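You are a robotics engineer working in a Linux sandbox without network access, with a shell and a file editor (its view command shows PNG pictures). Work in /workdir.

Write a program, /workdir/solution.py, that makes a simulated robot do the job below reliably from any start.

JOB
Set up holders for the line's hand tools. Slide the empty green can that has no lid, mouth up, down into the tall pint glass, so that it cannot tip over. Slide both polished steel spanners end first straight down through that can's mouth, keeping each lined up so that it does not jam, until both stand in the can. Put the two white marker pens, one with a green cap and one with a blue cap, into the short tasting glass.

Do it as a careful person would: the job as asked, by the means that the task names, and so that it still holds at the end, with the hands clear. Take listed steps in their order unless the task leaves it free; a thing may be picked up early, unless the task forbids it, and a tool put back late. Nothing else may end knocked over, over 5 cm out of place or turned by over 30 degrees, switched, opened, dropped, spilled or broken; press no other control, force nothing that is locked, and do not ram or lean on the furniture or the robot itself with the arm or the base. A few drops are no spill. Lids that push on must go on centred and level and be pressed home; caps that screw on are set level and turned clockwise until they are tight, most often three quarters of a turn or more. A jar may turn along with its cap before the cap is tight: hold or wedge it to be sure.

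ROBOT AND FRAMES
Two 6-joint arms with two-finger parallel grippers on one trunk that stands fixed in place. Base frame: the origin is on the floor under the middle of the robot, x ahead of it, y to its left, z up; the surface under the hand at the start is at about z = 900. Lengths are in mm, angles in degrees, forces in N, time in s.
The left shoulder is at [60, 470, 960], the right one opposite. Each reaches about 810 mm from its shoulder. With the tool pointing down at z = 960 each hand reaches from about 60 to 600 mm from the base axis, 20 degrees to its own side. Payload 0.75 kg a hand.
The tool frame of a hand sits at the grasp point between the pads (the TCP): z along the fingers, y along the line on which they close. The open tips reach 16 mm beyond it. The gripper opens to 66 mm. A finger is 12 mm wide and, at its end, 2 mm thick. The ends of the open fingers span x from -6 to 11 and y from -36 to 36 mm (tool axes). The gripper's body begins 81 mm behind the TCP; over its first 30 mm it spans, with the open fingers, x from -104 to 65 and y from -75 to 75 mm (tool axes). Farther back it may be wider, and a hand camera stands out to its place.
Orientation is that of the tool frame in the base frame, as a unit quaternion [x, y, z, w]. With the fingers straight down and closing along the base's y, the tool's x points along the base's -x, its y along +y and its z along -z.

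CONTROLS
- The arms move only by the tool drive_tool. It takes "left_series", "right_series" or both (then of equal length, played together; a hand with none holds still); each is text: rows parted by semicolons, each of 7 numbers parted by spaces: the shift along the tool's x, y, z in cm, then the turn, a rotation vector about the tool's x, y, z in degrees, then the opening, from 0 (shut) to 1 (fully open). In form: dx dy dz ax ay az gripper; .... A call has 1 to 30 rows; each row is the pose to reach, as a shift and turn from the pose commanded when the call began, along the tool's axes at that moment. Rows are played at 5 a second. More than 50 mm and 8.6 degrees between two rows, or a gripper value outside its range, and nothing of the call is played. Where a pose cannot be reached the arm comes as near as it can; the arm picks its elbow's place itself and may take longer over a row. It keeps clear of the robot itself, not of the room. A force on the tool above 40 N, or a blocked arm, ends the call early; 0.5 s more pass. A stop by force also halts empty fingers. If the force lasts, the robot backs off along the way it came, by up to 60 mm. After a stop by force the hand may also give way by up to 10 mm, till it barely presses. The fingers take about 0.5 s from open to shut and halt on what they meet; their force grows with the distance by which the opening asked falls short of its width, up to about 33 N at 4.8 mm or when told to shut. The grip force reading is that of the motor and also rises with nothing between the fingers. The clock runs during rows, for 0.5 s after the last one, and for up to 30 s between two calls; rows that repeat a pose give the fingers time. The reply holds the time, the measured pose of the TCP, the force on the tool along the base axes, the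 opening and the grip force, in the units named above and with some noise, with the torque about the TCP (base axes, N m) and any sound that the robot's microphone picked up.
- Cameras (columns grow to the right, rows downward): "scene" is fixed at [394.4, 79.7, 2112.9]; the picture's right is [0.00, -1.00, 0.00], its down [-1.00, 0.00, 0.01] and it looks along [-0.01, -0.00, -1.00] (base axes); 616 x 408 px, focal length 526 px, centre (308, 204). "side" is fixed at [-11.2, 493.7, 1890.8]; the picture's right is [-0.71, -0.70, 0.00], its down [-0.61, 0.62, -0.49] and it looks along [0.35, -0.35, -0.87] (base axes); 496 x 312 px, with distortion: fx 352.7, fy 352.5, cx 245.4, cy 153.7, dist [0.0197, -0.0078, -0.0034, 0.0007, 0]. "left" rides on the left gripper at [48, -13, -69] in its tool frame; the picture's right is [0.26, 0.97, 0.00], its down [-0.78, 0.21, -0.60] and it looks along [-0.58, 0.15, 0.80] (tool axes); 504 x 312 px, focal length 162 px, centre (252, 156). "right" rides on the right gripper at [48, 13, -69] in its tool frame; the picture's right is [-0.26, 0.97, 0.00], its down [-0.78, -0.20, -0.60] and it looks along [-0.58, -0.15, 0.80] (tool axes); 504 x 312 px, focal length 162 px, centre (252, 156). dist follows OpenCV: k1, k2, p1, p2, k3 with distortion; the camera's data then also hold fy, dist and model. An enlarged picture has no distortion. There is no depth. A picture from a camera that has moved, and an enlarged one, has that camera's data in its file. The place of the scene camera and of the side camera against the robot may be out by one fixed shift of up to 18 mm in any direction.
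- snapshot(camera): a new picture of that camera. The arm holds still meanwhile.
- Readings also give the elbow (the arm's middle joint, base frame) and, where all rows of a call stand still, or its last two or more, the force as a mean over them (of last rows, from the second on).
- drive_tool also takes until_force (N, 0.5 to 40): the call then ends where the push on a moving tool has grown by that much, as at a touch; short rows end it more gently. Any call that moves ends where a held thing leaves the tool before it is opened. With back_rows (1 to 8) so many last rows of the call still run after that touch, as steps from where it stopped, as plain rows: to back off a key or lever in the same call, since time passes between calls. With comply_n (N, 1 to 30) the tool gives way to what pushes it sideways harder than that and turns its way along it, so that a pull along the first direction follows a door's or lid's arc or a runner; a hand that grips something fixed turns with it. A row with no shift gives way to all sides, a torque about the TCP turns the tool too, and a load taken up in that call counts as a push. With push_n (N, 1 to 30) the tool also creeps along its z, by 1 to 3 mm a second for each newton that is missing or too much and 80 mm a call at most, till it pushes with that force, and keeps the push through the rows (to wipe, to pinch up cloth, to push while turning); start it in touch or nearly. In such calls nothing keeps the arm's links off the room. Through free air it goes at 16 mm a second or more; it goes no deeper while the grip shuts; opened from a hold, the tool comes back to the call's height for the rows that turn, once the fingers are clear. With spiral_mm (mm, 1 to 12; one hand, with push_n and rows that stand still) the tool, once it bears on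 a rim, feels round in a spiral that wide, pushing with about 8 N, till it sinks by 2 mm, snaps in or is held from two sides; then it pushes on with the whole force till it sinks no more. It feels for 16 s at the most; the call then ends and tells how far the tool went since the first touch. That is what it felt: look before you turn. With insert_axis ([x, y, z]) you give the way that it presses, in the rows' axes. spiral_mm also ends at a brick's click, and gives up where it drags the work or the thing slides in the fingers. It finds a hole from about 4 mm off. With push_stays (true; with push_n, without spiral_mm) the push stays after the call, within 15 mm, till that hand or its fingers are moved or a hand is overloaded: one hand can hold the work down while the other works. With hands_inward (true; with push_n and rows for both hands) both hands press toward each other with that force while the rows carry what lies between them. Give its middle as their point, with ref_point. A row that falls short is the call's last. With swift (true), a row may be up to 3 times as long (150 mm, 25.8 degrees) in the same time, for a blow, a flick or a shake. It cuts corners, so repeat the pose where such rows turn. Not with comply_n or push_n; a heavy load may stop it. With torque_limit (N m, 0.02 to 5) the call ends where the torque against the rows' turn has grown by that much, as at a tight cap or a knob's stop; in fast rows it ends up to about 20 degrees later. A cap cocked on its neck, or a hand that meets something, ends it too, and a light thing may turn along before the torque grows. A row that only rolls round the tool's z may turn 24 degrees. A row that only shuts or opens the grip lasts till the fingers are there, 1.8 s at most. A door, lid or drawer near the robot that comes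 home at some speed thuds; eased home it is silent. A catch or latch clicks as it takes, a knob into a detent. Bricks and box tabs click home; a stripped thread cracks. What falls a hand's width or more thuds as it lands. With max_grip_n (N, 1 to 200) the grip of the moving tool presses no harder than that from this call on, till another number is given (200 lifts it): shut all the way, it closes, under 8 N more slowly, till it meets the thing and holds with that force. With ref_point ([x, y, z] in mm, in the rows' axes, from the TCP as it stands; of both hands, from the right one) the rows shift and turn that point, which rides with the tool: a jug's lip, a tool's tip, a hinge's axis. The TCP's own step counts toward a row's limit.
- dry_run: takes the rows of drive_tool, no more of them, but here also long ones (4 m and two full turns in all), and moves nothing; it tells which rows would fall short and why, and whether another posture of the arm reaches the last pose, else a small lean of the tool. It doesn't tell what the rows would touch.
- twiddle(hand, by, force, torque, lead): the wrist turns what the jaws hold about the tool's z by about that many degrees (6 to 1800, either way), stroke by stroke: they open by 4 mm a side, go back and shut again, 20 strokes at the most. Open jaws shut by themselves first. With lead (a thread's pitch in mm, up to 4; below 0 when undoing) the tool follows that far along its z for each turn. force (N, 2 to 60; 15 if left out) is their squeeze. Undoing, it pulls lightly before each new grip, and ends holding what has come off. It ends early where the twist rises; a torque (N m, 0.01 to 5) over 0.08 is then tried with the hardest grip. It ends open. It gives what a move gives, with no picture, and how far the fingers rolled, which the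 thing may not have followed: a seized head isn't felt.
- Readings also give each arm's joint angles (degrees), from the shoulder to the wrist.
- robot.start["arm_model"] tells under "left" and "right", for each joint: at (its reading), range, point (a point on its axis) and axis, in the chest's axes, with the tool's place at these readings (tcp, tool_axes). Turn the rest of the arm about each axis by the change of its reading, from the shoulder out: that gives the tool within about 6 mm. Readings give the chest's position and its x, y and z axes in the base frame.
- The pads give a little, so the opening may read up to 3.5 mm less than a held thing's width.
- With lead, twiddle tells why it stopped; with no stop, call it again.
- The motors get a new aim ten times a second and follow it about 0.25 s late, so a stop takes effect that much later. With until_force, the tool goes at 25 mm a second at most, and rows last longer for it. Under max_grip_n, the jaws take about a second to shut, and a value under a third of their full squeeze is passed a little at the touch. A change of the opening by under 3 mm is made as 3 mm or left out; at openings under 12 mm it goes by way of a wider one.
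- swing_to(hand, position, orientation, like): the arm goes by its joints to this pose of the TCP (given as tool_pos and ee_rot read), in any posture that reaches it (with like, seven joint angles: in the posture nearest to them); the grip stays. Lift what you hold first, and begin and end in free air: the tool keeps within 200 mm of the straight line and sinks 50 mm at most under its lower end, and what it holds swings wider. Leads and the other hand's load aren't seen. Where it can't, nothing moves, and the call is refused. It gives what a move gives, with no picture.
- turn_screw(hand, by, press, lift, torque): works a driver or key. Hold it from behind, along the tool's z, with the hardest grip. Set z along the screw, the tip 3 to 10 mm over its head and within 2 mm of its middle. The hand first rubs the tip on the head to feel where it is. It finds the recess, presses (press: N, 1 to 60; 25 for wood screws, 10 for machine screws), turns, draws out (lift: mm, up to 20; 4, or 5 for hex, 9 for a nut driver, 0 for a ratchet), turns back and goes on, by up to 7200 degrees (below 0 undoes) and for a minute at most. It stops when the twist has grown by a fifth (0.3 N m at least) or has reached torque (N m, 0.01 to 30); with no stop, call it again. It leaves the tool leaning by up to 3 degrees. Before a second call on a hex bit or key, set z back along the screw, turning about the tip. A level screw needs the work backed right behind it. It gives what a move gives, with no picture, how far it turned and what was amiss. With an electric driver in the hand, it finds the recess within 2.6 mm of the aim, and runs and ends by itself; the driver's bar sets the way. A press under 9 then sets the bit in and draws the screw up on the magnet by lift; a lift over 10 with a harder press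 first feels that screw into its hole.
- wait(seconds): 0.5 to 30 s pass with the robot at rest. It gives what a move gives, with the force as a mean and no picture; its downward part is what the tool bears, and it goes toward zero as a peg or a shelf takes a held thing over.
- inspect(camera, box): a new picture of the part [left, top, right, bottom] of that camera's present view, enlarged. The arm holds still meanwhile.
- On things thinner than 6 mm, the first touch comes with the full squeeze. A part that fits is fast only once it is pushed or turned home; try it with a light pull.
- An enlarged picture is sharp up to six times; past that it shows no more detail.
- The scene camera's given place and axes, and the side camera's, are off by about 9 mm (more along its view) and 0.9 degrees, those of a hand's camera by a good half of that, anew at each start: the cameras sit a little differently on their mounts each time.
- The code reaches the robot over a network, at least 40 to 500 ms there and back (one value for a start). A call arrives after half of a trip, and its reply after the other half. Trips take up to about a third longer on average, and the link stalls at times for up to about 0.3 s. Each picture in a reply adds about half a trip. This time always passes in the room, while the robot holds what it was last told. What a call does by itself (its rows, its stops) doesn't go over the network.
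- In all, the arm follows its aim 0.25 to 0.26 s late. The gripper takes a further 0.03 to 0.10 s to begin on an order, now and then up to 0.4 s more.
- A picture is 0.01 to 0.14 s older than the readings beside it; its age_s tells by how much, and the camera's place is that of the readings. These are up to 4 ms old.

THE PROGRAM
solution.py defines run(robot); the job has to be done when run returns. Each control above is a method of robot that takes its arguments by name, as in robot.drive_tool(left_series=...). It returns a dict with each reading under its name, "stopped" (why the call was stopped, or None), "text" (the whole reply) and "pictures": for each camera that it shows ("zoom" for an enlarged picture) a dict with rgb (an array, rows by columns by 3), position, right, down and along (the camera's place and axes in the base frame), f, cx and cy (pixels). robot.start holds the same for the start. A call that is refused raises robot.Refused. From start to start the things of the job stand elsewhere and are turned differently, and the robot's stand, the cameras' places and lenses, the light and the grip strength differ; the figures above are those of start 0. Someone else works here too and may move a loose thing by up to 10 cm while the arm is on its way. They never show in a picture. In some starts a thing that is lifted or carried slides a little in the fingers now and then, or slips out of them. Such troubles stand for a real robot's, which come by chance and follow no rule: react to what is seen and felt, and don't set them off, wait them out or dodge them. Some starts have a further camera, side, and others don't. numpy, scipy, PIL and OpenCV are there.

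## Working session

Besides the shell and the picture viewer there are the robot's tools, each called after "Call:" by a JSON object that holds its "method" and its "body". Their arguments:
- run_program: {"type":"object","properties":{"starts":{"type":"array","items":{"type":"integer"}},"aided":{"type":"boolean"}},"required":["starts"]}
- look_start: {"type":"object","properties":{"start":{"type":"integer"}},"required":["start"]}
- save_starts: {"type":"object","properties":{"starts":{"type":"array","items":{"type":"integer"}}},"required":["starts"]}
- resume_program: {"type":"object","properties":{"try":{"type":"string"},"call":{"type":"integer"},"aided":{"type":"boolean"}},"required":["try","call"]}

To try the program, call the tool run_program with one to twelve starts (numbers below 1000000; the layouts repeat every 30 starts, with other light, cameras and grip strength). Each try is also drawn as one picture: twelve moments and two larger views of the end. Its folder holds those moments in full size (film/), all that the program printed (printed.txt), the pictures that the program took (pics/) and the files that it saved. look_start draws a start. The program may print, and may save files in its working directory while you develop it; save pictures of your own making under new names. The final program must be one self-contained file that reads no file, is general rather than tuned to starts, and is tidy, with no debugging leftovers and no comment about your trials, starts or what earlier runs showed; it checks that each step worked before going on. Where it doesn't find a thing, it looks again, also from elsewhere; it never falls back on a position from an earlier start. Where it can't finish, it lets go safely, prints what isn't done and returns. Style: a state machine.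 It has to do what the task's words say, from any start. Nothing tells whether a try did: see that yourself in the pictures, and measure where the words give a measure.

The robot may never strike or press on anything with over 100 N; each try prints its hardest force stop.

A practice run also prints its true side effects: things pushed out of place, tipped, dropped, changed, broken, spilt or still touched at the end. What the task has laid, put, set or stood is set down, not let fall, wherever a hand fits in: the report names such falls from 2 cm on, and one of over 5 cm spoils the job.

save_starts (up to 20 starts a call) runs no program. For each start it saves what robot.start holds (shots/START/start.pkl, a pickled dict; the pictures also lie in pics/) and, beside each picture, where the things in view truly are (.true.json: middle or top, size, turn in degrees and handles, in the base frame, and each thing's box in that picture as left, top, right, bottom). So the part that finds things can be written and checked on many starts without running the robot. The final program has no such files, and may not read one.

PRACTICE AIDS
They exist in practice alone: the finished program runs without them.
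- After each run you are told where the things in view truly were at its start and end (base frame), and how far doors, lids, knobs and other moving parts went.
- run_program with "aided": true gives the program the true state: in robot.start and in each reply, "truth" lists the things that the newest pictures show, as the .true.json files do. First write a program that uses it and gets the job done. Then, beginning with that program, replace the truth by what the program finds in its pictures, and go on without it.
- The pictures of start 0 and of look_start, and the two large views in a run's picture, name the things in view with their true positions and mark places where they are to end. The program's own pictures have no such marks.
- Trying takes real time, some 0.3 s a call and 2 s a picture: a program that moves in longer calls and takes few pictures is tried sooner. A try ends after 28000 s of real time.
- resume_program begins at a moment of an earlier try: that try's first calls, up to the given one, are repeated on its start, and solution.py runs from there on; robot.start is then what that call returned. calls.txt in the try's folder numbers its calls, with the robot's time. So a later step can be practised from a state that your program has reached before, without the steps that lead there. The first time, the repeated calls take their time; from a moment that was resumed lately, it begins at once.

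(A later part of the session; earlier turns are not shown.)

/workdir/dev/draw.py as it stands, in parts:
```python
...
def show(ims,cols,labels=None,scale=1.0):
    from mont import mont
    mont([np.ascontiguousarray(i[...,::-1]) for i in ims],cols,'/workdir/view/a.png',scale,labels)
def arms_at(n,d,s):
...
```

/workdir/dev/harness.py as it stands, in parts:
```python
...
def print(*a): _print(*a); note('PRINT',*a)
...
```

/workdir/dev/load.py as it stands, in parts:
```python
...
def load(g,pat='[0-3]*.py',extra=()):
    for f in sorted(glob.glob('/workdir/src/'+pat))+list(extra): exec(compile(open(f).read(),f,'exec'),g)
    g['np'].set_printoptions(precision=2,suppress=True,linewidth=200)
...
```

Call:
{"method": "run_program", "body": {"starts": [164,165,166,167,168,169,170,171,172,173,174,175]}}

```text
start 164: the program ran to its end; ended at 667 s after 454 calls; force stops 0; side effects: none; picture: runs/040_start164/film.png
truly, at the start (base frame, mm): open can middle [549.0, 150.0, 977.0], turned -90.0 degrees; sample glass middle [623.0, 267.0, 975.0], turned -147.0 degrees; spanner middle [449.0, 311.0, 904.0], turned 59.0 degrees; rail spanner middle [307.0, 230.0, 904.0], turned 128.0 degrees; marker pen middle [486.0, -124.0, 909.0], turned -62.0 degrees; tasting glass middle [647.0, -47.0, 946.0], turned -23.0 degrees; marker pen middle [441.0, 121.0, 909.0], turned 73.0 degrees; can tab middle [535.0, -519.0, 1054.0], turned to -0.0 degrees (shut 0.0, open 85.0); can tab middle [520.0, -630.0, 1054.0], turned to -0.0 degrees (shut 0.0, open 85.0); pilsner can middle [524.0, -520.0, 978.0], turned -85.0 degrees; can tab middle [608.0, -552.0, 1099.0], turned to -0.0 degrees (shut 0.0, open 85.0); dark ale can middle [524.0, -640.0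, 978.0], turned -50.0 degrees; can tab middle [601.0, -628.0, 1099.0], turned to -0.0 degrees (shut 0.0, open 85.0); dark ale can middle [612.0, -561.0, 1023.0], turned 28.0 degrees; red stop button middle [600.0, -417.0, 967.0], slid to -0.0 (shut 0.0, open 5.0); dark ale can middle [612.0, -628.0, 1023.0], turned -3.0 degrees
truly, at the end (base frame, mm): open can middle [622.0, 269.0, 1024.0], turned -80.0 degrees; sample glass middle [623.0, 270.0, 975.0], turned -147.0 degrees; spanner middle [620.0, 260.0, 1036.0], turned 130.0 degrees; rail spanner middle [633.0, 267.0, 1037.0], turned 167.0 degrees; marker pen middle [664.0, -67.0, 979.0], turned -53.0 degrees; tasting glass middle [647.0, -47.0, 946.0], turned -23.0 degrees; marker pen middle [631.0, -42.0, 980.0], turned -82.0 degrees; can tab middle [535.0, -519.0, 1054.0], turned to -0.0 degrees (shut 0.0, open 85.0); can tab middle [520.0, -630.0, 1054.0], turned to -0.0 degrees (shut 0.0, open 85.0); pilsner can middle [524.0, -520.0, 978.0], turned -85.0 degrees; can tab middle [608.0, -552.0, 1099.0], turned to -0.0 degrees (shut 0.0, open 85.0); dark ale can middle [524.0, -640.0, 978.0], turned -50.0 degrees; can tab middle [601.0, -628.0, 1099.0], turned to -0.0 degrees (shut 0.0, open 85.0); dark ale can middle [612.0, -561.0, 1023.0], turned 28.0 degrees; red stop button middle [600.0, -417.0, 967.0], slid to -0.0 (shut 0.0, open 5.0); dark ale can middle [612.0, -628.0, 1023.0], turned -3.0 degrees
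truly, parts that move: can tab turns from 0 (shut) to 85 (open) degrees: -0 at the start, -0 to -0 on the way, -0 at the end; can tab turns from 0 (shut) to 85 (open) degrees: -0 at the start, -0 to -0 on the way, -0 at the end; can tab turns from 0 (shut) to 85 (open) degrees: -0 at the start, -0 to -0 on the way, -0 at the end; can tab turns from 0 (shut) to 85 (open) degrees: -0 at the start, -0 to -0 on the way, -0 at the end; red stop button slides from 0 (shut) to 5 (open) mm: -0 at the start, -0 to -0 on the way, -0 at the end; green start button slides from 0 (shut) to 5 (open) mm: -0 at the start, -0 to -0 on the way, -0 at the end; speed dial turns from -60 (shut) to 60 (open) degrees: 0 at the start, 0 to 0 on the way, 0 at the end; emergency stop slides from 0 (shut) to 7 (open) mm: 0 at the start, 0 to 0 on the way, 0 at the end
done

start 165: the program ran to its end; ended at 637 s after 407 calls; force stops 0; side effects: none; picture: runs/040_start165/film.png
truly, at the start (base frame, mm): open can middle [406.0, -9.0, 977.0], turned 178.0 degrees; sample glass middle [587.0, 176.0, 975.0], turned -16.0 degrees; spanner middle [366.0, 266.0, 904.0], turned 117.0 degrees; rail spanner middle [314.0, 105.0, 904.0], turned -35.0 degrees; marker pen middle [399.0, -147.0, 909.0], turned 124.0 degrees; tasting glass middle [572.0, -130.0, 946.0], turned -80.0 degrees; marker pen middle [297.0, -188.0, 909.0], turned -118.0 degrees; can tab middle [535.0, -669.0, 1054.0], turned to -0.0 degrees (shut 0.0, open 85.0); pilsner can middle [524.0, -670.0, 978.0], turned -85.0 degrees; green start button middle [600.0, -493.0, 967.0], slid to -0.0 (shut 0.0, open 5.0); red stop button middle [600.0, -567.0, 967.0], slid to -0.0 (shut 0.0, open 5.0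); speed dial middle [663.0, -496.0, 971.0], turned to 0.0 degrees (shut -60.0, open 60.0); batch card middle [600.0, -360.0, 901.0], turned 0.0 degrees; emergency stop middle [665.0, -574.0, 985.0], slid to 0.0 (shut 0.0, open 7.0); dark ale can middle [612.0, -711.0, 1023.0], turned 28.0 degrees; dark ale can middle [524.0, -790.0, 978.0], turned -50.0 degrees
truly, at the end (base frame, mm): open can middle [587.0, 176.0, 1024.0], turned -155.0 degrees; sample glass middle [588.0, 177.0, 975.0], turned -16.0 degrees; spanner middle [594.0, 167.0, 1037.0], turned 139.0 degrees; rail spanner middle [580.0, 172.0, 1035.0], turned 110.0 degrees; marker pen middle [563.0, -120.0, 980.0], turned 21.0 degrees; tasting glass middle [572.0, -130.0, 946.0], turned -80.0 degrees; marker pen middle [589.0, -146.0, 980.0], turned 134.0 degrees; can tab middle [535.0, -669.0, 1054.0], turned to -0.0 degrees (shut 0.0, open 85.0); pilsner can middle [524.0, -670.0, 978.0], turned -85.0 degrees; green start button middle [600.0, -493.0, 967.0], slid to -0.0 (shut 0.0, open 5.0); red stop button middle [600.0, -567.0, 967.0], slid to -0.0 (shut 0.0, open 5.0); speed dial middle [663.0, -496.0, 971.0], turned to 0.0 degrees (shut -60.0, open 60.0); batch card middle [600.0, -360.0, 901.0], turned 0.0 degrees; emergency stop middle [665.0, -574.0, 985.0], slid to 0.0 (shut 0.0, open 7.0); dark ale can middle [612.0, -711.0, 1023.0], turned 28.0 degrees; dark ale can middle [524.0, -790.0, 978.0], turned -50.0 degrees
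truly, parts that move: can tab turns from 0 (shut) to 85 (open) degrees: -0 at the start, -0 to -0 on the way, -0 at the end; green start button slides from 0 (shut) to 5 (open) mm: -0 at the start, -0 to -0 on the way, -0 at the end; red stop button slides from 0 (shut) to 5 (open) mm: -0 at the start, -0 to -0 on the way, -0 at the end; speed dial turns from -60 (shut) to 60 (open) degrees: 0 at the start, 0 to 0 on the way, 0 at the end; emergency stop slides from 0 (shut) to 7 (open) mm: 0 at the start, 0 to 0 on the way, 0 at the end
done

start 166: the program ran to its end; ended at 731 s after 432 calls; force stops 0; side effects: none; picture: runs/040_start166/film.png
truly, at the start (base frame, mm): open can middle [470.0, 55.0, 977.0], turned 15.0 degrees; sample glass middle [584.0, 211.0, 975.0], turned 131.0 degrees; spanner middle [486.0, 285.0, 904.0], turned -91.0 degrees; rail spanner middle [353.0, 246.0, 904.0], turned -32.0 degrees; marker pen middle [427.0, -251.0, 909.0], turned -25.0 degrees; tasting glass middle [579.0, -35.0, 946.0], turned -73.0 degrees; marker pen middle [387.0, 15.0, 909.0], turned -89.0 degrees; can tab middle [585.0, -619.0, 1054.0], turned to -0.0 degrees (shut 0.0, open 85.0); pilsner can middle [574.0, -620.0, 978.0], turned -85.0 degrees; green start button middle [650.0, -443.0, 967.0], slid to -0.0 (shut 0.0, open 5.0); red stop button middle [650.0, -517.0, 967.0], slid to -0.0 (shut 0.0, open 5.0); dark ale can middle [574.0, -740.0, 978.0], turned -50.0 degrees; dark ale can middle [662.0, -661.0, 1023.0], turned 28.0 degrees
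truly, at the end (base frame, mm): open can middle [585.0, 210.0, 1024.0], turned 62.0 degrees; sample glass middle [584.0, 211.0, 975.0], turned 131.0 degrees; spanner middle [593.0, 202.0, 1037.0], turned 145.0 degrees; rail spanner middle [580.0, 211.0, 1037.0], turned -75.0 degrees; marker pen middle [595.0, -52.0, 979.0], turned 118.0 degrees; tasting glass middle [579.0, -35.0, 946.0], turned -73.0 degrees; marker pen middle [572.0, -25.0, 980.0], turned 155.0 degrees; can tab middle [585.0, -619.0, 1054.0], turned to -0.0 degrees (shut 0.0, open 85.0); pilsner can middle [574.0, -620.0, 978.0], turned -85.0 degrees; green start button middle [650.0, -443.0, 967.0], slid to -0.0 (shut 0.0, open 5.0); red stop button middle [650.0, -517.0, 967.0], slid to -0.0 (shut 0.0, open 5.0); dark ale can middle [574.0, -740.0, 978.0], turned -50.0 degrees; dark ale can middle [662.0, -661.0, 1023.0], turned 28.0 degrees
truly, parts that move: can tab turns from 0 (shut) to 85 (open) degrees: -0 at the start, -0 to -0 on the way, -0 at the end; green start button slides from 0 (shut) to 5 (open) mm: -0 at the start, -0 to -0 on the way, -0 at the end; red stop button slides from 0 (shut) to 5 (open) mm: -0 at the start, -0 to -0 on the way, -0 at the end; speed dial turns from -60 (shut) to 60 (open) degrees: 0 at the start, 0 to 0 on the way, 0 at the end; emergency stop slides from 0 (shut) to 7 (open) mm: 0 at the start, 0 to 0 on the way, 0 at the end
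done

start 167: the program ran to its end; ended at 773 s after 461 calls; force stops 0; side effects: none; picture: runs/040_start167/film.png
truly, at the start (base frame, mm): open can middle [458.0, 86.0, 977.0], turned -51.0 degrees; sample glass middle [701.0, 153.0, 975.0], turned -93.0 degrees; spanner middle [505.0, 346.0, 904.0], turned -86.0 degrees; rail spanner middle [411.0, 311.0, 904.0], turned -113.0 degrees; marker pen middle [438.0, -209.0, 909.0], turned 130.0 degrees; tasting glass middle [657.0, -151.0, 946.0], turned -168.0 degrees; marker pen middle [412.0, -48.0, 909.0], turned -178.0 degrees; pilsner can middle [624.0, -620.0, 978.0], turned -85.0 degrees; green start button middle [700.0, -443.0, 967.0], slid to -0.0 (shut 0.0, open 5.0); red stop button middle [700.0, -517.0, 967.0], slid to -0.0 (shut 0.0, open 5.0)
truly, at the end (base frame, mm): open can middle [699.0, 154.0, 1024.0], turned -29.0 degrees; sample glass middle [701.0, 153.0, 975.0], turned -93.0 degrees; spanner middle [706.0, 154.0, 1037.0], turned 25.0 degrees; rail spanner middle [685.0, 159.0, 1037.0], turned 88.0 degrees; marker pen middle [666.0, -172.0, 979.0], turned 110.0 degrees; tasting glass middle [657.0, -151.0, 946.0], turned -168.0 degrees; marker pen middle [658.0, -134.0, 980.0], turned -21.0 degrees; pilsner can middle [624.0, -620.0, 978.0], turned -85.0 degrees; green start button middle [700.0, -443.0, 967.0], slid to -0.0 (shut 0.0, open 5.0); red stop button middle [700.0, -517.0, 967.0], slid to -0.0 (shut 0.0, open 5.0)
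truly, parts that move: green start button slides from 0 (shut) to 5 (open) mm: -0 at the start, -0 to -0 on the way, -0 at the end; red stop button slides from 0 (shut) to 5 (open) mm: -0 at the start, -0 to -0 on the way, -0 at the end; speed dial turns from -60 (shut) to 60 (open) degrees: 0 at the start, 0 to 0 on the way, 0 at the end; can tab turns from 0 (shut) to 85 (open) degrees: -0 at the start, -0 to -0 on the way, -0 at the end; emergency stop slides from 0 (shut) to 7 (open) mm: 0 at the start, 0 to 0 on the way, 0 at the end
approach: the spanner is no longer where it was
done

start 168: the program ran to its end; ended at 676 s after 395 calls; force stops 0; side effects: none; picture: runs/040_start168/film.png
truly, at the start (base frame, mm): open can middle [419.0, 22.0, 977.0], turned 116.0 degrees; sample glass middle [651.0, 218.0, 975.0], turned 143.0 degrees; spanner middle [471.0, 340.0, 904.0], turned 14.0 degrees; rail spanner middle [293.0, 220.0, 904.0], turned 60.0 degrees; marker pen middle [491.0, -172.0, 909.0], turned -114.0 degrees; tasting glass middle [637.0, -44.0, 946.0], turned -97.0 degrees; marker pen middle [365.0, -214.0, 909.0], turned 151.0 degrees; can tab middle [535.0, -619.0, 1054.0], turned to -0.0 degrees (shut 0.0, open 85.0); pilsner can middle [524.0, -620.0, 978.0], turned -85.0 degrees; green start button middle [600.0, -443.0, 967.0], slid to -0.0 (shut 0.0, open 5.0); red stop button middle [600.0, -517.0, 967.0], slid to -0.0 (shut 0.0, open 5.0); can tab middle [608.0, -652.0, 1099.0], turned to -0.0 degrees (shut 0.0, open 85.0); dark ale can middle [612.0, -661.0, 1023.0], turned 28.0 degrees; dark ale can middle [524.0, -740.0, 978.0], turned -50.0 degrees; can tab middle [601.0, -728.0, 1099.0], turned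 to -0.0 degrees (shut 0.0, open 85.0); emergency stop middle [665.0, -524.0, 985.0], slid to 0.0 (shut 0.0, open 7.0)
truly, at the end (base frame, mm): open can middle [648.0, 219.0, 1024.0], turned 149.0 degrees; sample glass middle [651.0, 218.0, 975.0], turned 143.0 degrees; spanner middle [643.0, 213.0, 1035.0], turned 145.0 degrees; rail spanner middle [657.0, 216.0, 1037.0], turned -180.0 degrees; marker pen middle [645.0, -68.0, 978.0], turned -71.0 degrees; tasting glass middle [637.0, -44.0, 946.0], turned -97.0 degrees; marker pen middle [621.0, -31.0, 980.0], turned 6.0 degrees; can tab middle [535.0, -619.0, 1054.0], turned to -0.0 degrees (shut 0.0, open 85.0); pilsner can middle [524.0, -620.0, 978.0], turned -85.0 degrees; green start button middle [600.0, -443.0, 967.0], slid to -0.0 (shut 0.0, open 5.0); red stop button middle [600.0, -517.0, 967.0], slid to -0.0 (shut 0.0, open 5.0); can tab middle [608.0, -652.0, 1099.0], turned to -0.0 degrees (shut 0.0, open 85.0); dark ale can middle [612.0, -661.0, 1023.0], turned 28.0 degrees; dark ale can middle [524.0, -740.0, 978.0], turned -50.0 degrees; can tab middle [601.0, -728.0, 1099.0], turned to -0.0 degrees (shut 0.0, open 85.0); emergency stop middle [665.0, -524.0, 985.0], slid to 0.0 (shut 0.0, open 7.0)
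truly, parts that move: can tab turns from 0 (shut) to 85 (open) degrees: -0 at the start, -0 to -0 on the way, -0 at the end; green start button slides from 0 (shut) to 5 (open) mm: -0 at the start, -0 to -0 on the way, -0 at the end; red stop button slides from 0 (shut) to 5 (open) mm: -0 at the start, -0 to -0 on the way, -0 at the end; can tab turns from 0 (shut) to 85 (open) degrees: -0 at the start, -0 to -0 on the way, -0 at the end; can tab turns from 0 (shut) to 85 (open) degrees: -0 at the start, -0 to -0 on the way, -0 at the end; emergency stop slides from 0 (shut) to 7 (open) mm: 0 at the start, 0 to 0 on the way, 0 at the end; speed dial turns from -60 (shut) to 60 (open) degrees: 0 at the start, 0 to 0 on the way, 0 at the end; can tab turns from 0 (shut) to 85 (open) degrees: -0 at the start, -0 to -0 on the way, -0 at the end
done

start 169: the program ran to its end; ended at 731 s after 455 calls; force stops 0; side effects: none; picture: runs/040_start169/film.png
truly, at the start (base frame, mm): open can middle [546.0, -25.0, 977.0], turned 85.0 degrees; sample glass middle [651.0, 274.0, 975.0], turned -144.0 degrees; spanner middle [527.0, 135.0, 904.0], turned -71.0 degrees; rail spanner middle [379.0, 159.0, 904.0], turned -19.0 degrees; marker pen middle [522.0, -232.0, 909.0], turned -146.0 degrees; tasting glass middle [657.0, -219.0, 946.0], turned 79.0 degrees; marker pen middle [448.0, -53.0, 909.0], turned -101.0 degrees; can tab middle [585.0, -669.0, 1054.0], turned to -0.0 degrees (shut 0.0, open 85.0); pilsner can middle [574.0, -670.0, 978.0], turned -85.0 degrees; green start button middle [650.0, -493.0, 967.0], slid to -0.0 (shut 0.0, open 5.0); red stop button middle [650.0, -567.0, 967.0], slid to -0.0 (shut 0.0, open 5.0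); batch card middle [650.0, -360.0, 901.0], turned 0.0 degrees
truly, at the end (base frame, mm): open can middle [651.0, 274.0, 1024.0], turned 110.0 degrees; sample glass middle [651.0, 274.0, 975.0], turned -144.0 degrees; spanner middle [660.0, 266.0, 1037.0], turned 168.0 degrees; rail spanner middle [652.0, 277.0, 1036.0], turned -160.0 degrees; marker pen middle [645.0, -211.0, 980.0], turned -89.0 degrees; tasting glass middle [657.0, -219.0, 946.0], turned 79.0 degrees; marker pen middle [673.0, -239.0, 979.0], turned -50.0 degrees; can tab middle [585.0, -669.0, 1054.0], turned to -0.0 degrees (shut 0.0, open 85.0); pilsner can middle [574.0, -670.0, 978.0], turned -85.0 degrees; green start button middle [650.0, -493.0, 967.0], slid to -0.0 (shut 0.0, open 5.0); red stop button middle [650.0, -567.0, 967.0], slid to -0.0 (shut 0.0, open 5.0)
truly, parts that move: can tab turns from 0 (shut) to 85 (open) degrees: -0 at the start, -0 to -0 on the way, -0 at the end; green start button slides from 0 (shut) to 5 (open) mm: -0 at the start, -0 to -0 on the way, -0 at the end; red stop button slides from 0 (shut) to 5 (open) mm: -0 at the start, -0 to -0 on the way, -0 at the end; speed dial turns from -60 (shut) to 60 (open) degrees: 0 at the start, 0 to 0 on the way, 0 at the end; emergency stop slides from 0 (shut) to 7 (open) mm: 0 at the start, 0 to 0 on the way, 0 at the end
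grasp: the left arm was stopped: stopped in row 6 (left hand): the held thing left the tool; the commanded pose is now the measured one
done

start 170: the program ran to its end; ended at 886 s after 456 calls; force stops 0; side effects: none; picture: runs/040_start170/film.png
truly, at the start (base frame, mm): open can middle [408.0, -5.0, 977.0], turned -160.0 degrees; sample glass middle [610.0, 220.0, 975.0], turned -29.0 degrees; spanner middle [507.0, 362.0, 904.0], turned -171.0 degrees; rail spanner middle [382.0, 360.0, 904.0], turned 91.0 degrees; marker pen middle [545.0, -63.0, 909.0], turned -17.0 degrees; tasting glass middle [679.0, -95.0, 946.0], turned 19.0 degrees; marker pen middle [366.0, -156.0, 909.0], turned -157.0 degrees; can tab middle [585.0, -619.0, 1054.0], turned to -0.0 degrees (shut 0.0, open 85.0); pilsner can middle [574.0, -620.0, 978.0], turned -85.0 degrees; green start button middle [650.0, -443.0, 967.0], slid to -0.0 (shut 0.0, open 5.0); red stop button middle [650.0, -517.0, 967.0], slid to -0.0 (shut 0.0, open 5.0); dark ale can middle [574.0, -740.0, 978.0], turned -50.0 degrees; dark ale can middle [662.0, -661.0, 1023.0], turned 28.0 degrees
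truly, at the end (base frame, mm): open can middle [609.0, 220.0, 1024.0], turned -109.0 degrees; sample glass middle [610.0, 220.0, 975.0], turned -29.0 degrees; spanner middle [594.0, 228.0, 1037.0], turned -142.0 degrees; rail spanner middle [616.0, 211.0, 1037.0], turned 138.0 degrees; marker pen middle [672.0, -83.0, 980.0], turned 2.0 degrees; tasting glass middle [679.0, -95.0, 946.0], turned 20.0 degrees; marker pen middle [686.0, -117.0, 979.0], turned 105.0 degrees; can tab middle [585.0, -619.0, 1054.0], turned to -0.0 degrees (shut 0.0, open 85.0); pilsner can middle [574.0, -620.0, 978.0], turned -85.0 degrees; green start button middle [650.0, -443.0, 967.0], slid to -0.0 (shut 0.0, open 5.0); red stop button middle [650.0, -517.0, 967.0], slid to -0.0 (shut 0.0, open 5.0); dark ale can middle [574.0, -740.0, 978.0], turned -50.0 degrees; dark ale can middle [662.0, -661.0, 1023.0], turned 28.0 degrees
truly, parts that move: can tab turns from 0 (shut) to 85 (open) degrees: -0 at the start, -0 to -0 on the way, -0 at the end; green start button slides from 0 (shut) to 5 (open) mm: -0 at the start, -0 to -0 on the way, -0 at the end; red stop button slides from 0 (shut) to 5 (open) mm: -0 at the start, -0 to -0 on the way, -0 at the end; speed dial turns from -60 (shut) to 60 (open) degrees: 0 at the start, 0 to 0 on the way, 0 at the end; emergency stop slides from 0 (shut) to 7 (open) mm: 0 at the start, 0 to 0 on the way, 0 at the end
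grasp: the left arm was stopped: stopped in row 5 (left hand): the held thing left the tool; the commanded pose is now the measured one
done

start 171: the program ran to its end; ended at 780 s after 448 calls; force stops 0; side effects: none; picture: runs/040_start171/film.png
truly, at the start (base frame, mm): open can middle [539.0, 0.0, 977.0], turned -90.0 degrees; sample glass middle [649.0, 92.0, 975.0], turned -128.0 degrees; spanner middle [475.0, 183.0, 904.0], turned 80.0 degrees; rail spanner middle [372.0, 148.0, 904.0], turned 107.0 degrees; marker pen middle [480.0, -180.0, 909.0], turned -110.0 degrees; tasting glass middle [646.0, -269.0, 946.0], turned 71.0 degrees; marker pen middle [409.0, -86.0, 909.0], turned -76.0 degrees; can tab middle [535.0, -669.0, 1054.0], turned to -0.0 degrees (shut 0.0, open 85.0); pilsner can middle [524.0, -670.0, 978.0], turned -85.0 degrees; green start button middle [600.0, -493.0, 967.0], slid to -0.0 (shut 0.0, open 5.0); red stop button middle [600.0, -567.0, 967.0], slid to -0.0 (shut 0.0, open 5.0); speed dial middle [663.0, -496.0, 971.0], turned to 0.0 degrees (shut -60.0, open 60.0); batch card middle [600.0, -360.0, 901.0], turned 0.0 degrees; emergency stop middle [665.0, -574.0, 985.0], slid to 0.0 (shut 0.0, open 7.0); dark ale can middle [612.0, -711.0, 1023.0], turned 28.0 degrees; dark ale can middle [524.0, -790.0, 978.0], turned -50.0 degrees
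truly, at the end (base frame, mm): open can middle [649.0, 89.0, 1024.0], turned -87.0 degrees; sample glass middle [649.0, 92.0, 975.0], turned -128.0 degrees; spanner middle [638.0, 81.0, 1036.0], turned 115.0 degrees; rail spanner middle [652.0, 82.0, 1037.0], turned -65.0 degrees; marker pen middle [660.0, -291.0, 979.0], turned -56.0 degrees; tasting glass middle [646.0, -269.0, 946.0], turned 71.0 degrees; marker pen middle [640.0, -256.0, 980.0], turned -54.0 degrees; can tab middle [535.0, -669.0, 1054.0], turned to -0.0 degrees (shut 0.0, open 85.0); pilsner can middle [524.0, -670.0, 978.0], turned -85.0 degrees; green start button middle [600.0, -493.0, 967.0], slid to -0.0 (shut 0.0, open 5.0); red stop button middle [600.0, -567.0, 967.0], slid to -0.0 (shut 0.0, open 5.0); speed dial middle [663.0, -496.0, 971.0], turned to 0.0 degrees (shut -60.0, open 60.0); batch card middle [600.0, -360.0, 901.0], turned 0.0 degrees; dark ale can middle [612.0, -711.0, 1023.0], turned 28.0 degrees; emergency stop middle [665.0, -574.0, 985.0], slid to 0.0 (shut 0.0, open 7.0); dark ale can middle [524.0, -790.0, 978.0], turned -50.0 degrees
truly, parts that move: can tab turns from 0 (shut) to 85 (open) degrees: -0 at the start, -0 to -0 on the way, -0 at the end; green start button slides from 0 (shut) to 5 (open) mm: -0 at the start, -0 to -0 on the way, -0 at the end; red stop button slides from 0 (shut) to 5 (open) mm: -0 at the start, -0 to -0 on the way, -0 at the end; speed dial turns from -60 (shut) to 60 (open) degrees: 0 at the start, 0 to 0 on the way, 0 at the end; emergency stop slides from 0 (shut) to 7 (open) mm: 0 at the start, 0 to 0 on the way, 0 at the end
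done

start 172: the program ran to its end; ended at 875 s after 428 calls; force stops 0; side effects: none; picture: runs/040_start172/film.png
truly, at the start (base frame, mm): open can middle [395.0, 37.0, 977.0], turned -65.0 degrees; sample glass middle [536.0, 204.0, 975.0], turned -145.0 degrees; spanner middle [410.0, 227.0, 904.0], turned 70.0 degrees; rail spanner middle [276.0, 213.0, 904.0], turned -106.0 degrees; marker pen middle [358.0, -248.0, 909.0], turned -73.0 degrees; tasting glass middle [573.0, -16.0, 946.0], turned 39.0 degrees; marker pen middle [267.0, -84.0, 909.0], turned -86.0 degrees; can tab middle [535.0, -619.0, 1054.0], turned to -0.0 degrees (shut 0.0, open 85.0); pilsner can middle [524.0, -620.0, 978.0], turned -85.0 degrees; green start button middle [600.0, -443.0, 967.0], slid to -0.0 (shut 0.0, open 5.0); red stop button middle [600.0, -517.0, 967.0], slid to -0.0 (shut 0.0, open 5.0); can tab middle [608.0, -652.0, 1099.0], turned to -0.0 degrees (shut 0.0, open 85.0); dark ale can middle [612.0, -661.0, 1023.0], turned 28.0 degrees; dark ale can middle [524.0, -740.0, 978.0], turned -50.0 degrees; emergency stop middle [665.0, -524.0, 985.0], slid to 0.0 (shut 0.0, open 7.0); speed dial middle [663.0, -446.0, 971.0], turned to 0.0 degrees (shut -60.0, open 60.0)
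truly, at the end (base frame, mm): open can middle [535.0, 203.0, 1024.0], turned -15.0 degrees; sample glass middle [536.0, 204.0, 975.0], turned -145.0 degrees; spanner middle [543.0, 197.0, 1037.0], turned 142.0 degrees; rail spanner middle [530.0, 196.0, 1036.0], turned 113.0 degrees; marker pen middle [593.0, -32.0, 979.0], turned -36.0 degrees; tasting glass middle [573.0, -16.0, 946.0], turned 39.0 degrees; marker pen middle [563.0, -9.0, 980.0], turned 81.0 degrees; can tab middle [535.0, -619.0, 1054.0], turned to -0.0 degrees (shut 0.0, open 85.0); pilsner can middle [524.0, -620.0, 978.0], turned -85.0 degrees; green start button middle [600.0, -443.0, 967.0], slid to -0.0 (shut 0.0, open 5.0); red stop button middle [600.0, -517.0, 967.0], slid to -0.0 (shut 0.0, open 5.0); can tab middle [608.0, -652.0, 1099.0], turned to -0.0 degrees (shut 0.0, open 85.0); dark ale can middle [612.0, -661.0, 1023.0], turned 28.0 degrees; dark ale can middle [524.0, -740.0, 978.0], turned -50.0 degrees; emergency stop middle [665.0, -524.0, 985.0], slid to 0.0 (shut 0.0, open 7.0); speed dial middle [663.0, -446.0, 971.0], turned to 0.0 degrees (shut -60.0, open 60.0)
truly, parts that move: can tab turns from 0 (shut) to 85 (open) degrees: -0 at the start, -0 to -0 on the way, -0 at the end; green start button slides from 0 (shut) to 5 (open) mm: -0 at the start, -0 to -0 on the way, -0 at the end; red stop button slides from 0 (shut) to 5 (open) mm: -0 at the start, -0 to -0 on the way, -0 at the end; can tab turns from 0 (shut) to 85 (open) degrees: -0 at the start, -0 to -0 on the way, -0 at the end; emergency stop slides from 0 (shut) to 7 (open) mm: 0 at the start, 0 to 0 on the way, 0 at the end; speed dial turns from -60 (shut) to 60 (open) degrees: 0 at the start,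 0 to 0 on the way, 0 at the end; can tab turns from 0 (shut) to 85 (open) degrees: -0 at the start, -0 to -0 on the way, -0 at the end; can tab turns from 0 (shut) to 85 (open) degrees: -0 at the start, -0 to -0 on the way, -0 at the end
approach: the pen is no longer where it was
done

start 173: the program ran to its end; ended at 1067 s after 541 calls; force stops 0; side effects: none; picture: runs/040_start173/film.png
truly, at the start (base frame, mm): open can middle [479.0, -15.0, 977.0], turned -43.0 degrees; sample glass middle [611.0, 223.0, 975.0], turned 120.0 degrees; spanner middle [393.0, 283.0, 904.0], turned -77.0 degrees; rail spanner middle [280.0, 314.0, 904.0], turned -72.0 degrees; marker pen middle [390.0, -129.0, 909.0], turned -99.0 degrees; tasting glass middle [533.0, -144.0, 946.0], turned 170.0 degrees; marker pen middle [310.0, 30.0, 909.0], turned 1.0 degrees; can tab middle [535.0, -569.0, 1054.0], turned to -0.0 degrees (shut 0.0, open 85.0); pilsner can middle [524.0, -570.0, 978.0], turned -85.0 degrees; can tab middle [608.0, -602.0, 1099.0], turned to -0.0 degrees (shut 0.0, open 85.0); red stop button middle [600.0, -467.0, 967.0], slid to -0.0 (shut 0.0, open 5.0); green start button middle [600.0, -393.0, 967.0], slid to -0.0 (shut 0.0, open 5.0); dark ale can middle [524.0, -690.0, 978.0], turned -50.0 degrees; dark ale can middle [612.0, -611.0, 1023.0], turned 28.0 degrees; can tab middle [601.0, -678.0, 1099.0], turned to -0.0 degrees (shut 0.0, open 85.0); dark ale can middle [612.0, -678.0, 1023.0], turned -3.0 degrees
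truly, at the end (base frame, mm): open can middle [611.0, 223.0, 1024.0], turned 38.0 degrees; sample glass middle [611.0, 223.0, 975.0], turned 120.0 degrees; spanner middle [618.0, 216.0, 1037.0], turned 142.0 degrees; rail spanner middle [606.0, 218.0, 1036.0], turned 122.0 degrees; marker pen middle [551.0, -158.0, 979.0], turned 141.0 degrees; tasting glass middle [533.0, -144.0, 946.0], turned 170.0 degrees; marker pen middle [518.0, -130.0, 979.0], turned 19.0 degrees; can tab middle [535.0, -569.0, 1054.0], turned to -0.0 degrees (shut 0.0, open 85.0); pilsner can middle [524.0, -570.0, 978.0], turned -85.0 degrees; can tab middle [608.0, -602.0, 1099.0], turned to -0.0 degrees (shut 0.0, open 85.0); red stop button middle [600.0, -467.0, 967.0], slid to -0.0 (shut 0.0, open 5.0); green start button middle [600.0, -393.0, 967.0], slid to -0.0 (shut 0.0, open 5.0); dark ale can middle [524.0, -690.0, 978.0], turned -50.0 degrees; dark ale can middle [612.0, -611.0, 1023.0], turned 28.0 degrees; can tab middle [601.0, -678.0, 1099.0], turned to -0.0 degrees (shut 0.0, open 85.0); dark ale can middle [612.0, -678.0, 1023.0], turned -3.0 degrees
truly, parts that move: can tab turns from 0 (shut) to 85 (open) degrees: -0 at the start, -0 to -0 on the way, -0 at the end; can tab turns from 0 (shut) to 85 (open) degrees: -0 at the start, -0 to -0 on the way, -0 at the end; red stop button slides from 0 (shut) to 5 (open) mm: -0 at the start, -0 to -0 on the way, -0 at the end; green start button slides from 0 (shut) to 5 (open) mm: -0 at the start, -0 to -0 on the way, -0 at the end; can tab turns from 0 (shut) to 85 (open) degrees: -0 at the start, -0 to -0 on the way, -0 at the end; speed dial turns from -60 (shut) to 60 (open) degrees: 0 at the start, 0 to 0 on the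 way, 0 at the end; emergency stop slides from 0 (shut) to 7 (open) mm: 0 at the start, 0 to 0 on the way, 0 at the end; can tab turns from 0 (shut) to 85 (open) degrees: -0 at the start, -0 to -0 on the way, -0 at the end
grasp: the left arm was stopped: stopped in row 12 (left hand): the held thing left the tool; the commanded pose is now the measured one
carry: the right arm was stopped: stopped in row 7 (right hand): the held thing left the tool; the commanded pose is now the measured one
done

start 174: the program ran to its end; ended at 686 s after 456 calls; force stops 0; side effects: none; picture: runs/040_start174/film.png
truly, at the start (base frame, mm): open can middle [416.0, 126.0, 977.0], turned 156.0 degrees; sample glass middle [543.0, 306.0, 975.0], turned -17.0 degrees; spanner middle [426.0, 304.0, 904.0], turned 97.0 degrees; rail spanner middle [305.0, 260.0, 904.0], turned 106.0 degrees; marker pen middle [500.0, -136.0, 909.0], turned 152.0 degrees; tasting glass middle [545.0, 4.0, 946.0], turned -164.0 degrees; marker pen middle [327.0, 10.0, 909.0], turned 154.0 degrees; can tab middle [535.0, -569.0, 1054.0], turned to -0.0 degrees (shut 0.0, open 85.0); pilsner can middle [524.0, -570.0, 978.0], turned -85.0 degrees; red stop button middle [600.0, -467.0, 967.0], slid to -0.0 (shut 0.0, open 5.0); green start button middle [600.0, -393.0, 967.0], slid to -0.0 (shut 0.0, open 5.0); dark ale can middle [524.0, -690.0, 978.0], turned -50.0 degrees; dark ale can middle [612.0, -611.0, 1023.0], turned 28.0 degrees; dark ale can middle [612.0, -678.0, 1023.0], turned -3.0 degrees; emergency stop middle [665.0, -474.0, 985.0], slid to 0.0 (shut 0.0, open 7.0); speed dial middle [663.0, -396.0, 971.0], turned to 0.0 degrees (shut -60.0, open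 60.0)
truly, at the end (base frame, mm): open can middle [542.0, 306.0, 1023.0], turned -150.0 degrees; sample glass middle [543.0, 306.0, 975.0], turned -17.0 degrees; spanner middle [527.0, 310.0, 1037.0], turned -104.0 degrees; rail spanner middle [551.0, 305.0, 1037.0], turned 177.0 degrees; marker pen middle [536.0, -4.0, 980.0], turned -141.0 degrees; tasting glass middle [545.0, 4.0, 946.0], turned -164.0 degrees; marker pen middle [564.0, 19.0, 979.0], turned -147.0 degrees; can tab middle [535.0, -569.0, 1054.0], turned to -0.0 degrees (shut 0.0, open 85.0); pilsner can middle [524.0, -570.0, 978.0], turned -85.0 degrees; red stop button middle [600.0, -467.0, 967.0], slid to -0.0 (shut 0.0, open 5.0); dark ale can middle [524.0, -690.0, 978.0], turned -50.0 degrees; green start button middle [600.0, -393.0, 967.0], slid to -0.0 (shut 0.0, open 5.0); dark ale can middle [612.0, -611.0, 1023.0], turned 28.0 degrees; dark ale can middle [612.0, -678.0, 1023.0], turned -3.0 degrees; emergency stop middle [665.0, -474.0, 985.0], slid to 0.0 (shut 0.0, open 7.0); speed dial middle [663.0, -396.0, 971.0], turned to 0.0 degrees (shut -60.0, open 60.0)
truly, parts that move: can tab turns from 0 (shut) to 85 (open) degrees: -0 at the start, -0 to -0 on the way, -0 at the end; red stop button slides from 0 (shut) to 5 (open) mm: -0 at the start, -0 to -0 on the way, -0 at the end; green start button slides from 0 (shut) to 5 (open) mm: -0 at the start, -0 to -0 on the way, -0 at the end; emergency stop slides from 0 (shut) to 7 (open) mm: 0 at the start, 0 to 0 on the way, 0 at the end; speed dial turns from -60 (shut) to 60 (open) degrees: 0 at the start, 0 to 0 on the way, 0 at the end
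approach: the pen is no longer where it was
done

start 175: the program ran to its end; ended at 759 s after 434 calls; force stops 0; side effects: none; picture: runs/040_start175/film.png
truly, at the start (base frame, mm): open can middle [464.0, -76.0, 977.0], turned 40.0 degrees; sample glass middle [587.0, 57.0, 975.0], turned 27.0 degrees; spanner middle [475.0, 84.0, 904.0], turned -102.0 degrees; rail spanner middle [357.0, 106.0, 904.0], turned -121.0 degrees; marker pen middle [378.0, -265.0, 909.0], turned -89.0 degrees; tasting glass middle [630.0, -166.0, 946.0], turned -59.0 degrees; marker pen middle [482.0, -264.0, 909.0], turned -21.0 degrees; green start button middle [600.0, -543.0, 967.0], slid to -0.0 (shut 0.0, open 5.0); pilsner can middle [524.0, -720.0, 978.0], turned -85.0 degrees; red stop button middle [600.0, -617.0, 967.0], slid to -0.0 (shut 0.0, open 5.0); batch card middle [600.0, -410.0, 901.0], turned 0.0 degrees; speed dial middle [663.0, -546.0, 971.0], turned to 0.0 degrees (shut -60.0, open 60.0); emergency stop middle [665.0, -624.0, 985.0], slid to 0.0 (shut 0.0, open 7.0); can tab middle [520.0, -830.0, 1054.0], turned to -0.0 degrees (shut 0.0, open 85.0); dark ale can middle [612.0, -761.0, 1023.0], turned 28.0 degrees
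truly, at the end (base frame, mm): open can middle [585.0, 59.0, 1024.0], turned 60.0 degrees; sample glass middle [587.0, 57.0, 975.0], turned 27.0 degrees; spanner middle [569.0, 71.0, 1036.0], turned -1.0 degrees; rail spanner middle [585.0, 50.0, 1037.0], turned 90.0 degrees; marker pen middle [642.0, -186.0, 979.0], turned 106.0 degrees; tasting glass middle [630.0, -166.0, 946.0], turned -59.0 degrees; marker pen middle [619.0, -163.0, 979.0], turned 35.0 degrees; green start button middle [600.0, -543.0, 967.0], slid to -0.0 (shut 0.0, open 5.0); pilsner can middle [524.0, -720.0, 978.0], turned -85.0 degrees; red stop button middle [600.0, -617.0, 967.0], slid to -0.0 (shut 0.0, open 5.0); batch card middle [600.0, -410.0, 901.0], turned 0.0 degrees; speed dial middle [663.0, -546.0, 971.0], turned to 0.0 degrees (shut -60.0, open 60.0); emergency stop middle [665.0, -624.0, 985.0], slid to 0.0 (shut 0.0, open 7.0); dark ale can middle [612.0, -761.0, 1023.0], turned 28.0 degrees
truly, parts that move: green start button slides from 0 (shut) to 5 (open) mm: -0 at the start, -0 to -0 on the way, -0 at the end; red stop button slides from 0 (shut) to 5 (open) mm: -0 at the start, -0 to -0 on the way, -0 at the end; speed dial turns from -60 (shut) to 60 (open) degrees: 0 at the start, 0 to 0 on the way, 0 at the end; emergency stop slides from 0 (shut) to 7 (open) mm: 0 at the start, 0 to 0 on the way, 0 at the end; can tab turns from 0 (shut) to 85 (open) degrees: -0 at the start, -0 to -0 on the way, -0 at the end; can tab turns from 0 (shut) to 85 (open) degrees: -0 at the start, -0 to -0 on the way, -0 at the end; can tab turns from 0 (shut) to 85 (open) degrees: -0 at the start, -0 to -0 on the way, -0 at the end
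done
```

```bash
cd /workdir; ls runs/040_start173/film; python3 -c "
from PIL import Image; print(Image.open('runs/040_start173/film.png').size)"
```

```text
00_0s.png
01_43s.png
02_83s.png
03_111s.png
04_172s.png
05_248s.png
06_358s.png
07_505s.png
08_693s.png
09_816s.png
10_956s.png
11_1067s.png
(1280, 1000)
```

View /workdir/runs/040_start173/film.png

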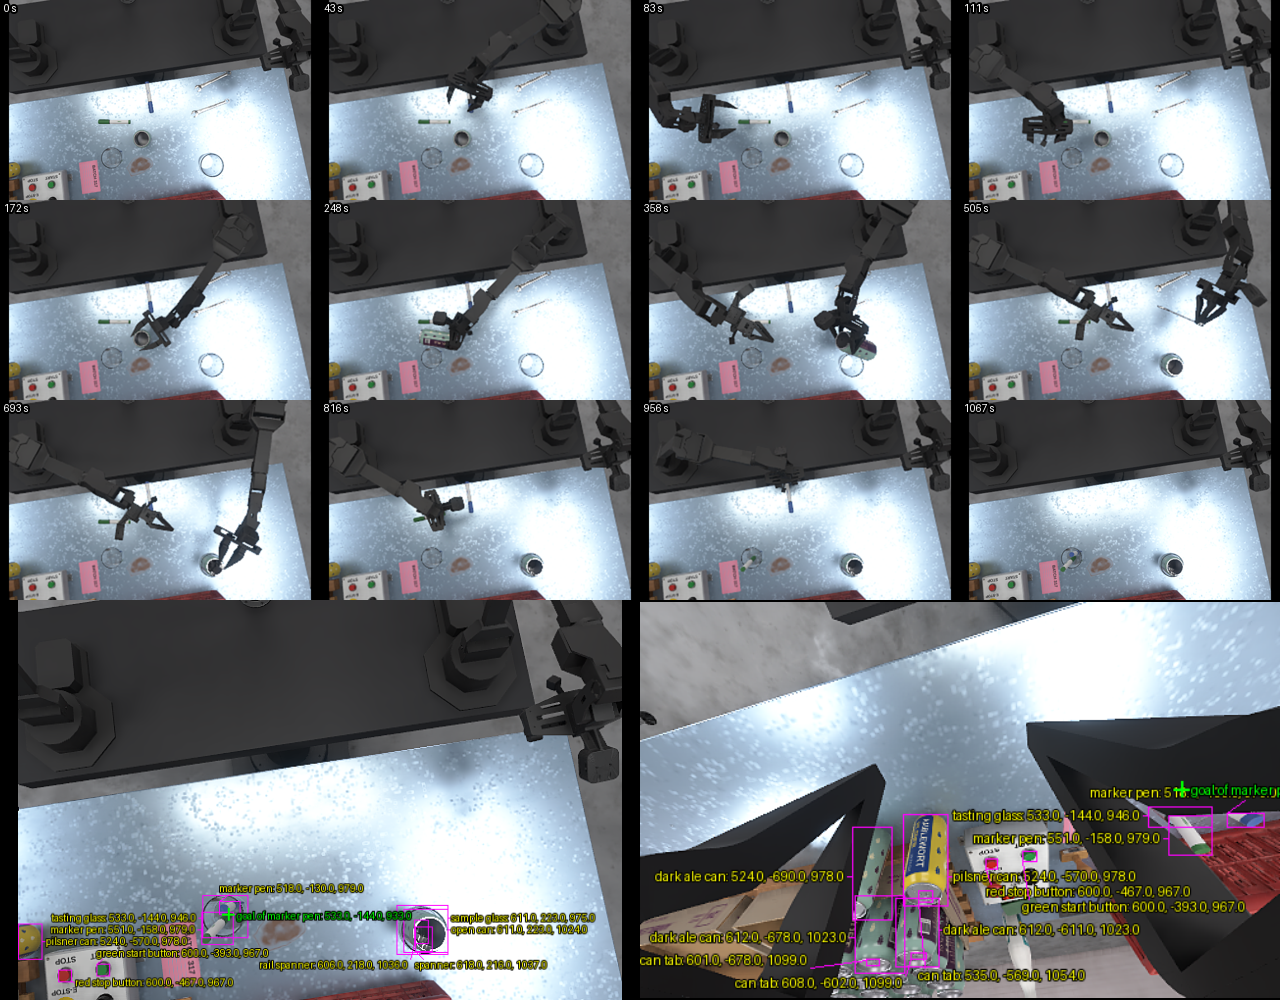

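```bash
cd /workdir; cat > dev/ends.py <<'E'
import sys,glob,json,cv2,numpy as np,os
rows=[]
for r in sorted(glob.glob('runs/'+sys.argv[1])):
    f=sorted(glob.glob(r+'/film/*.png'))[-1]; im=cv2.imread(f); im=cv2.resize(im,(300,200),interpolation=cv2.INTER_AREA)
    side=[]
    for j in sorted(glob.glob(r+'/pics/*_zoom.json')):
        d=json.load(open(j)); 
        if d['position'][2]<1500 and abs(d['along'][2])<0.75: side.append((j,np.round(d['position'],0)))
    groups=[]
    for j,p in side:
        if groups and np.abs(groups[-1][1]-p).max()<3: groups[-1]=(j,p,groups[-1][2]+1)
        else: groups.append((j,p,1))
    rows.append((r,im,side))
    print(r,len(side))
import pickle; pickle.dump(rows,open('/tmp/ends.pkl','wb'))
E
python3 dev/ends.py '040_*'; python3 - <<'E'
import json,glob
r='/workdir/runs/040_start165'
js=sorted(glob.glob(r+'/pics/*_zoom.json')); print(len(js))
for j in js[-16:]:
    d=json.load(open(j)); print(j[-13:],[round(x) for x in d['position']],[round(x,2) for x in d['along']],round(d['f']))
E
```

```text
runs/040_start164 49
runs/040_start165 46
runs/040_start166 44
runs/040_start167 48
runs/040_start168 39
runs/040_start169 45
runs/040_start170 48
runs/040_start171 45
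runs/040_start172 46
runs/040_start173 49
runs/040_start174 44
runs/040_start175 44
133
409_zoom.json [613, 40, 1992] [-0.28, -0.03, -0.96] 2424
410_zoom.json [484, -139, 1143] [0.77, 0.18, 0.61] 162
416_zoom.json [419, 48, 1192] [0.75, -0.25, -0.61] 398
417_zoom.json [613, 40, 1992] [-0.28, -0.03, -0.96] 2424
418_zoom.json [484, -137, 1137] [0.78, 0.18, 0.6] 162
422_zoom.json [419, 48, 1192] [0.75, -0.25, -0.61] 398
423_zoom.json [613, 40, 1992] [-0.28, -0.03, -0.96] 2424
424_zoom.json [485, -138, 1064] [0.78, 0.18, 0.6] 162
442_zoom.json [419, 48, 1192] [0.75, -0.25, -0.61] 398
443_zoom.json [613, 40, 1992] [-0.28, -0.03, -0.96] 2424
446_zoom.json [613, 40, 1992] [-0.28, -0.03, -0.96] 1353
447_zoom.json [613, 40, 1992] [-0.28, -0.03, -0.96] 1353
448_zoom.json [613, 40, 1992] [-0.28, -0.03, -0.96] 1353
449_zoom.json [613, 40, 1992] [-0.28, -0.03, -0.96] 1353
450_zoom.json [613, 40, 1992] [-0.28, -0.03, -0.96] 1353
451_zoom.json [613, 40, 1992] [-0.28, -0.03, -0.96] 1353
```

```bash
cd /workdir; cat > dev/ends.py <<'E'
import sys,glob,json,cv2,numpy as np
cells=[]
for r in sorted(glob.glob('runs/'+sys.argv[1])):
    js=sorted(glob.glob(r+'/pics/*_zoom.json')); D=[json.load(open(j)) for j in js]; N=[int(j.split('/')[-1].split('_')[0]) for j in js]
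    over=[d['position'][2]>1500 for d in D]
    # a verify look: hand view, overhead close-up, then a mosaic
    ver=[i for i in range(len(D)-4) if not over[i] and over[i+1] and N[i+1]==N[i]+1 and all(over[i+2:i+5]) and N[i+2]>N[i+1]+1 and not(not over[i-1] and N[i-1]==N[i]-1) and abs(D[i]['along'][2])<0.8 and D[i]['f']>200]
    rd=lambda i:cv2.imread(js[i][:-4]+'png')
    def mid(im):
        h,w=im.shape[:2]; s=min(h,w); return cv2.resize(im[(h-s)//2:(h+s)//2,(w-s)//2:(w+s)//2],(200,200),interpolation=cv2.INTER_AREA)
    f=cv2.resize(cv2.imread(sorted(glob.glob(r+'/film/*.png'))[-1]),(300,200),interpolation=cv2.INTER_AREA)
    c=np.hstack([f,mid(rd(ver[-3]+1)),mid(rd(ver[-1]+1))]); cv2.putText(c,r[-3:],(4,16),0,0.6,(0,255,255),2); cells.append(c)
cv2.imwrite('view/a.png',np.vstack([np.hstack(cells[i:i+2]) for i in range(0,len(cells),2)]))
E
python3 dev/ends.py '040_*'
```

```text
(no output)
```

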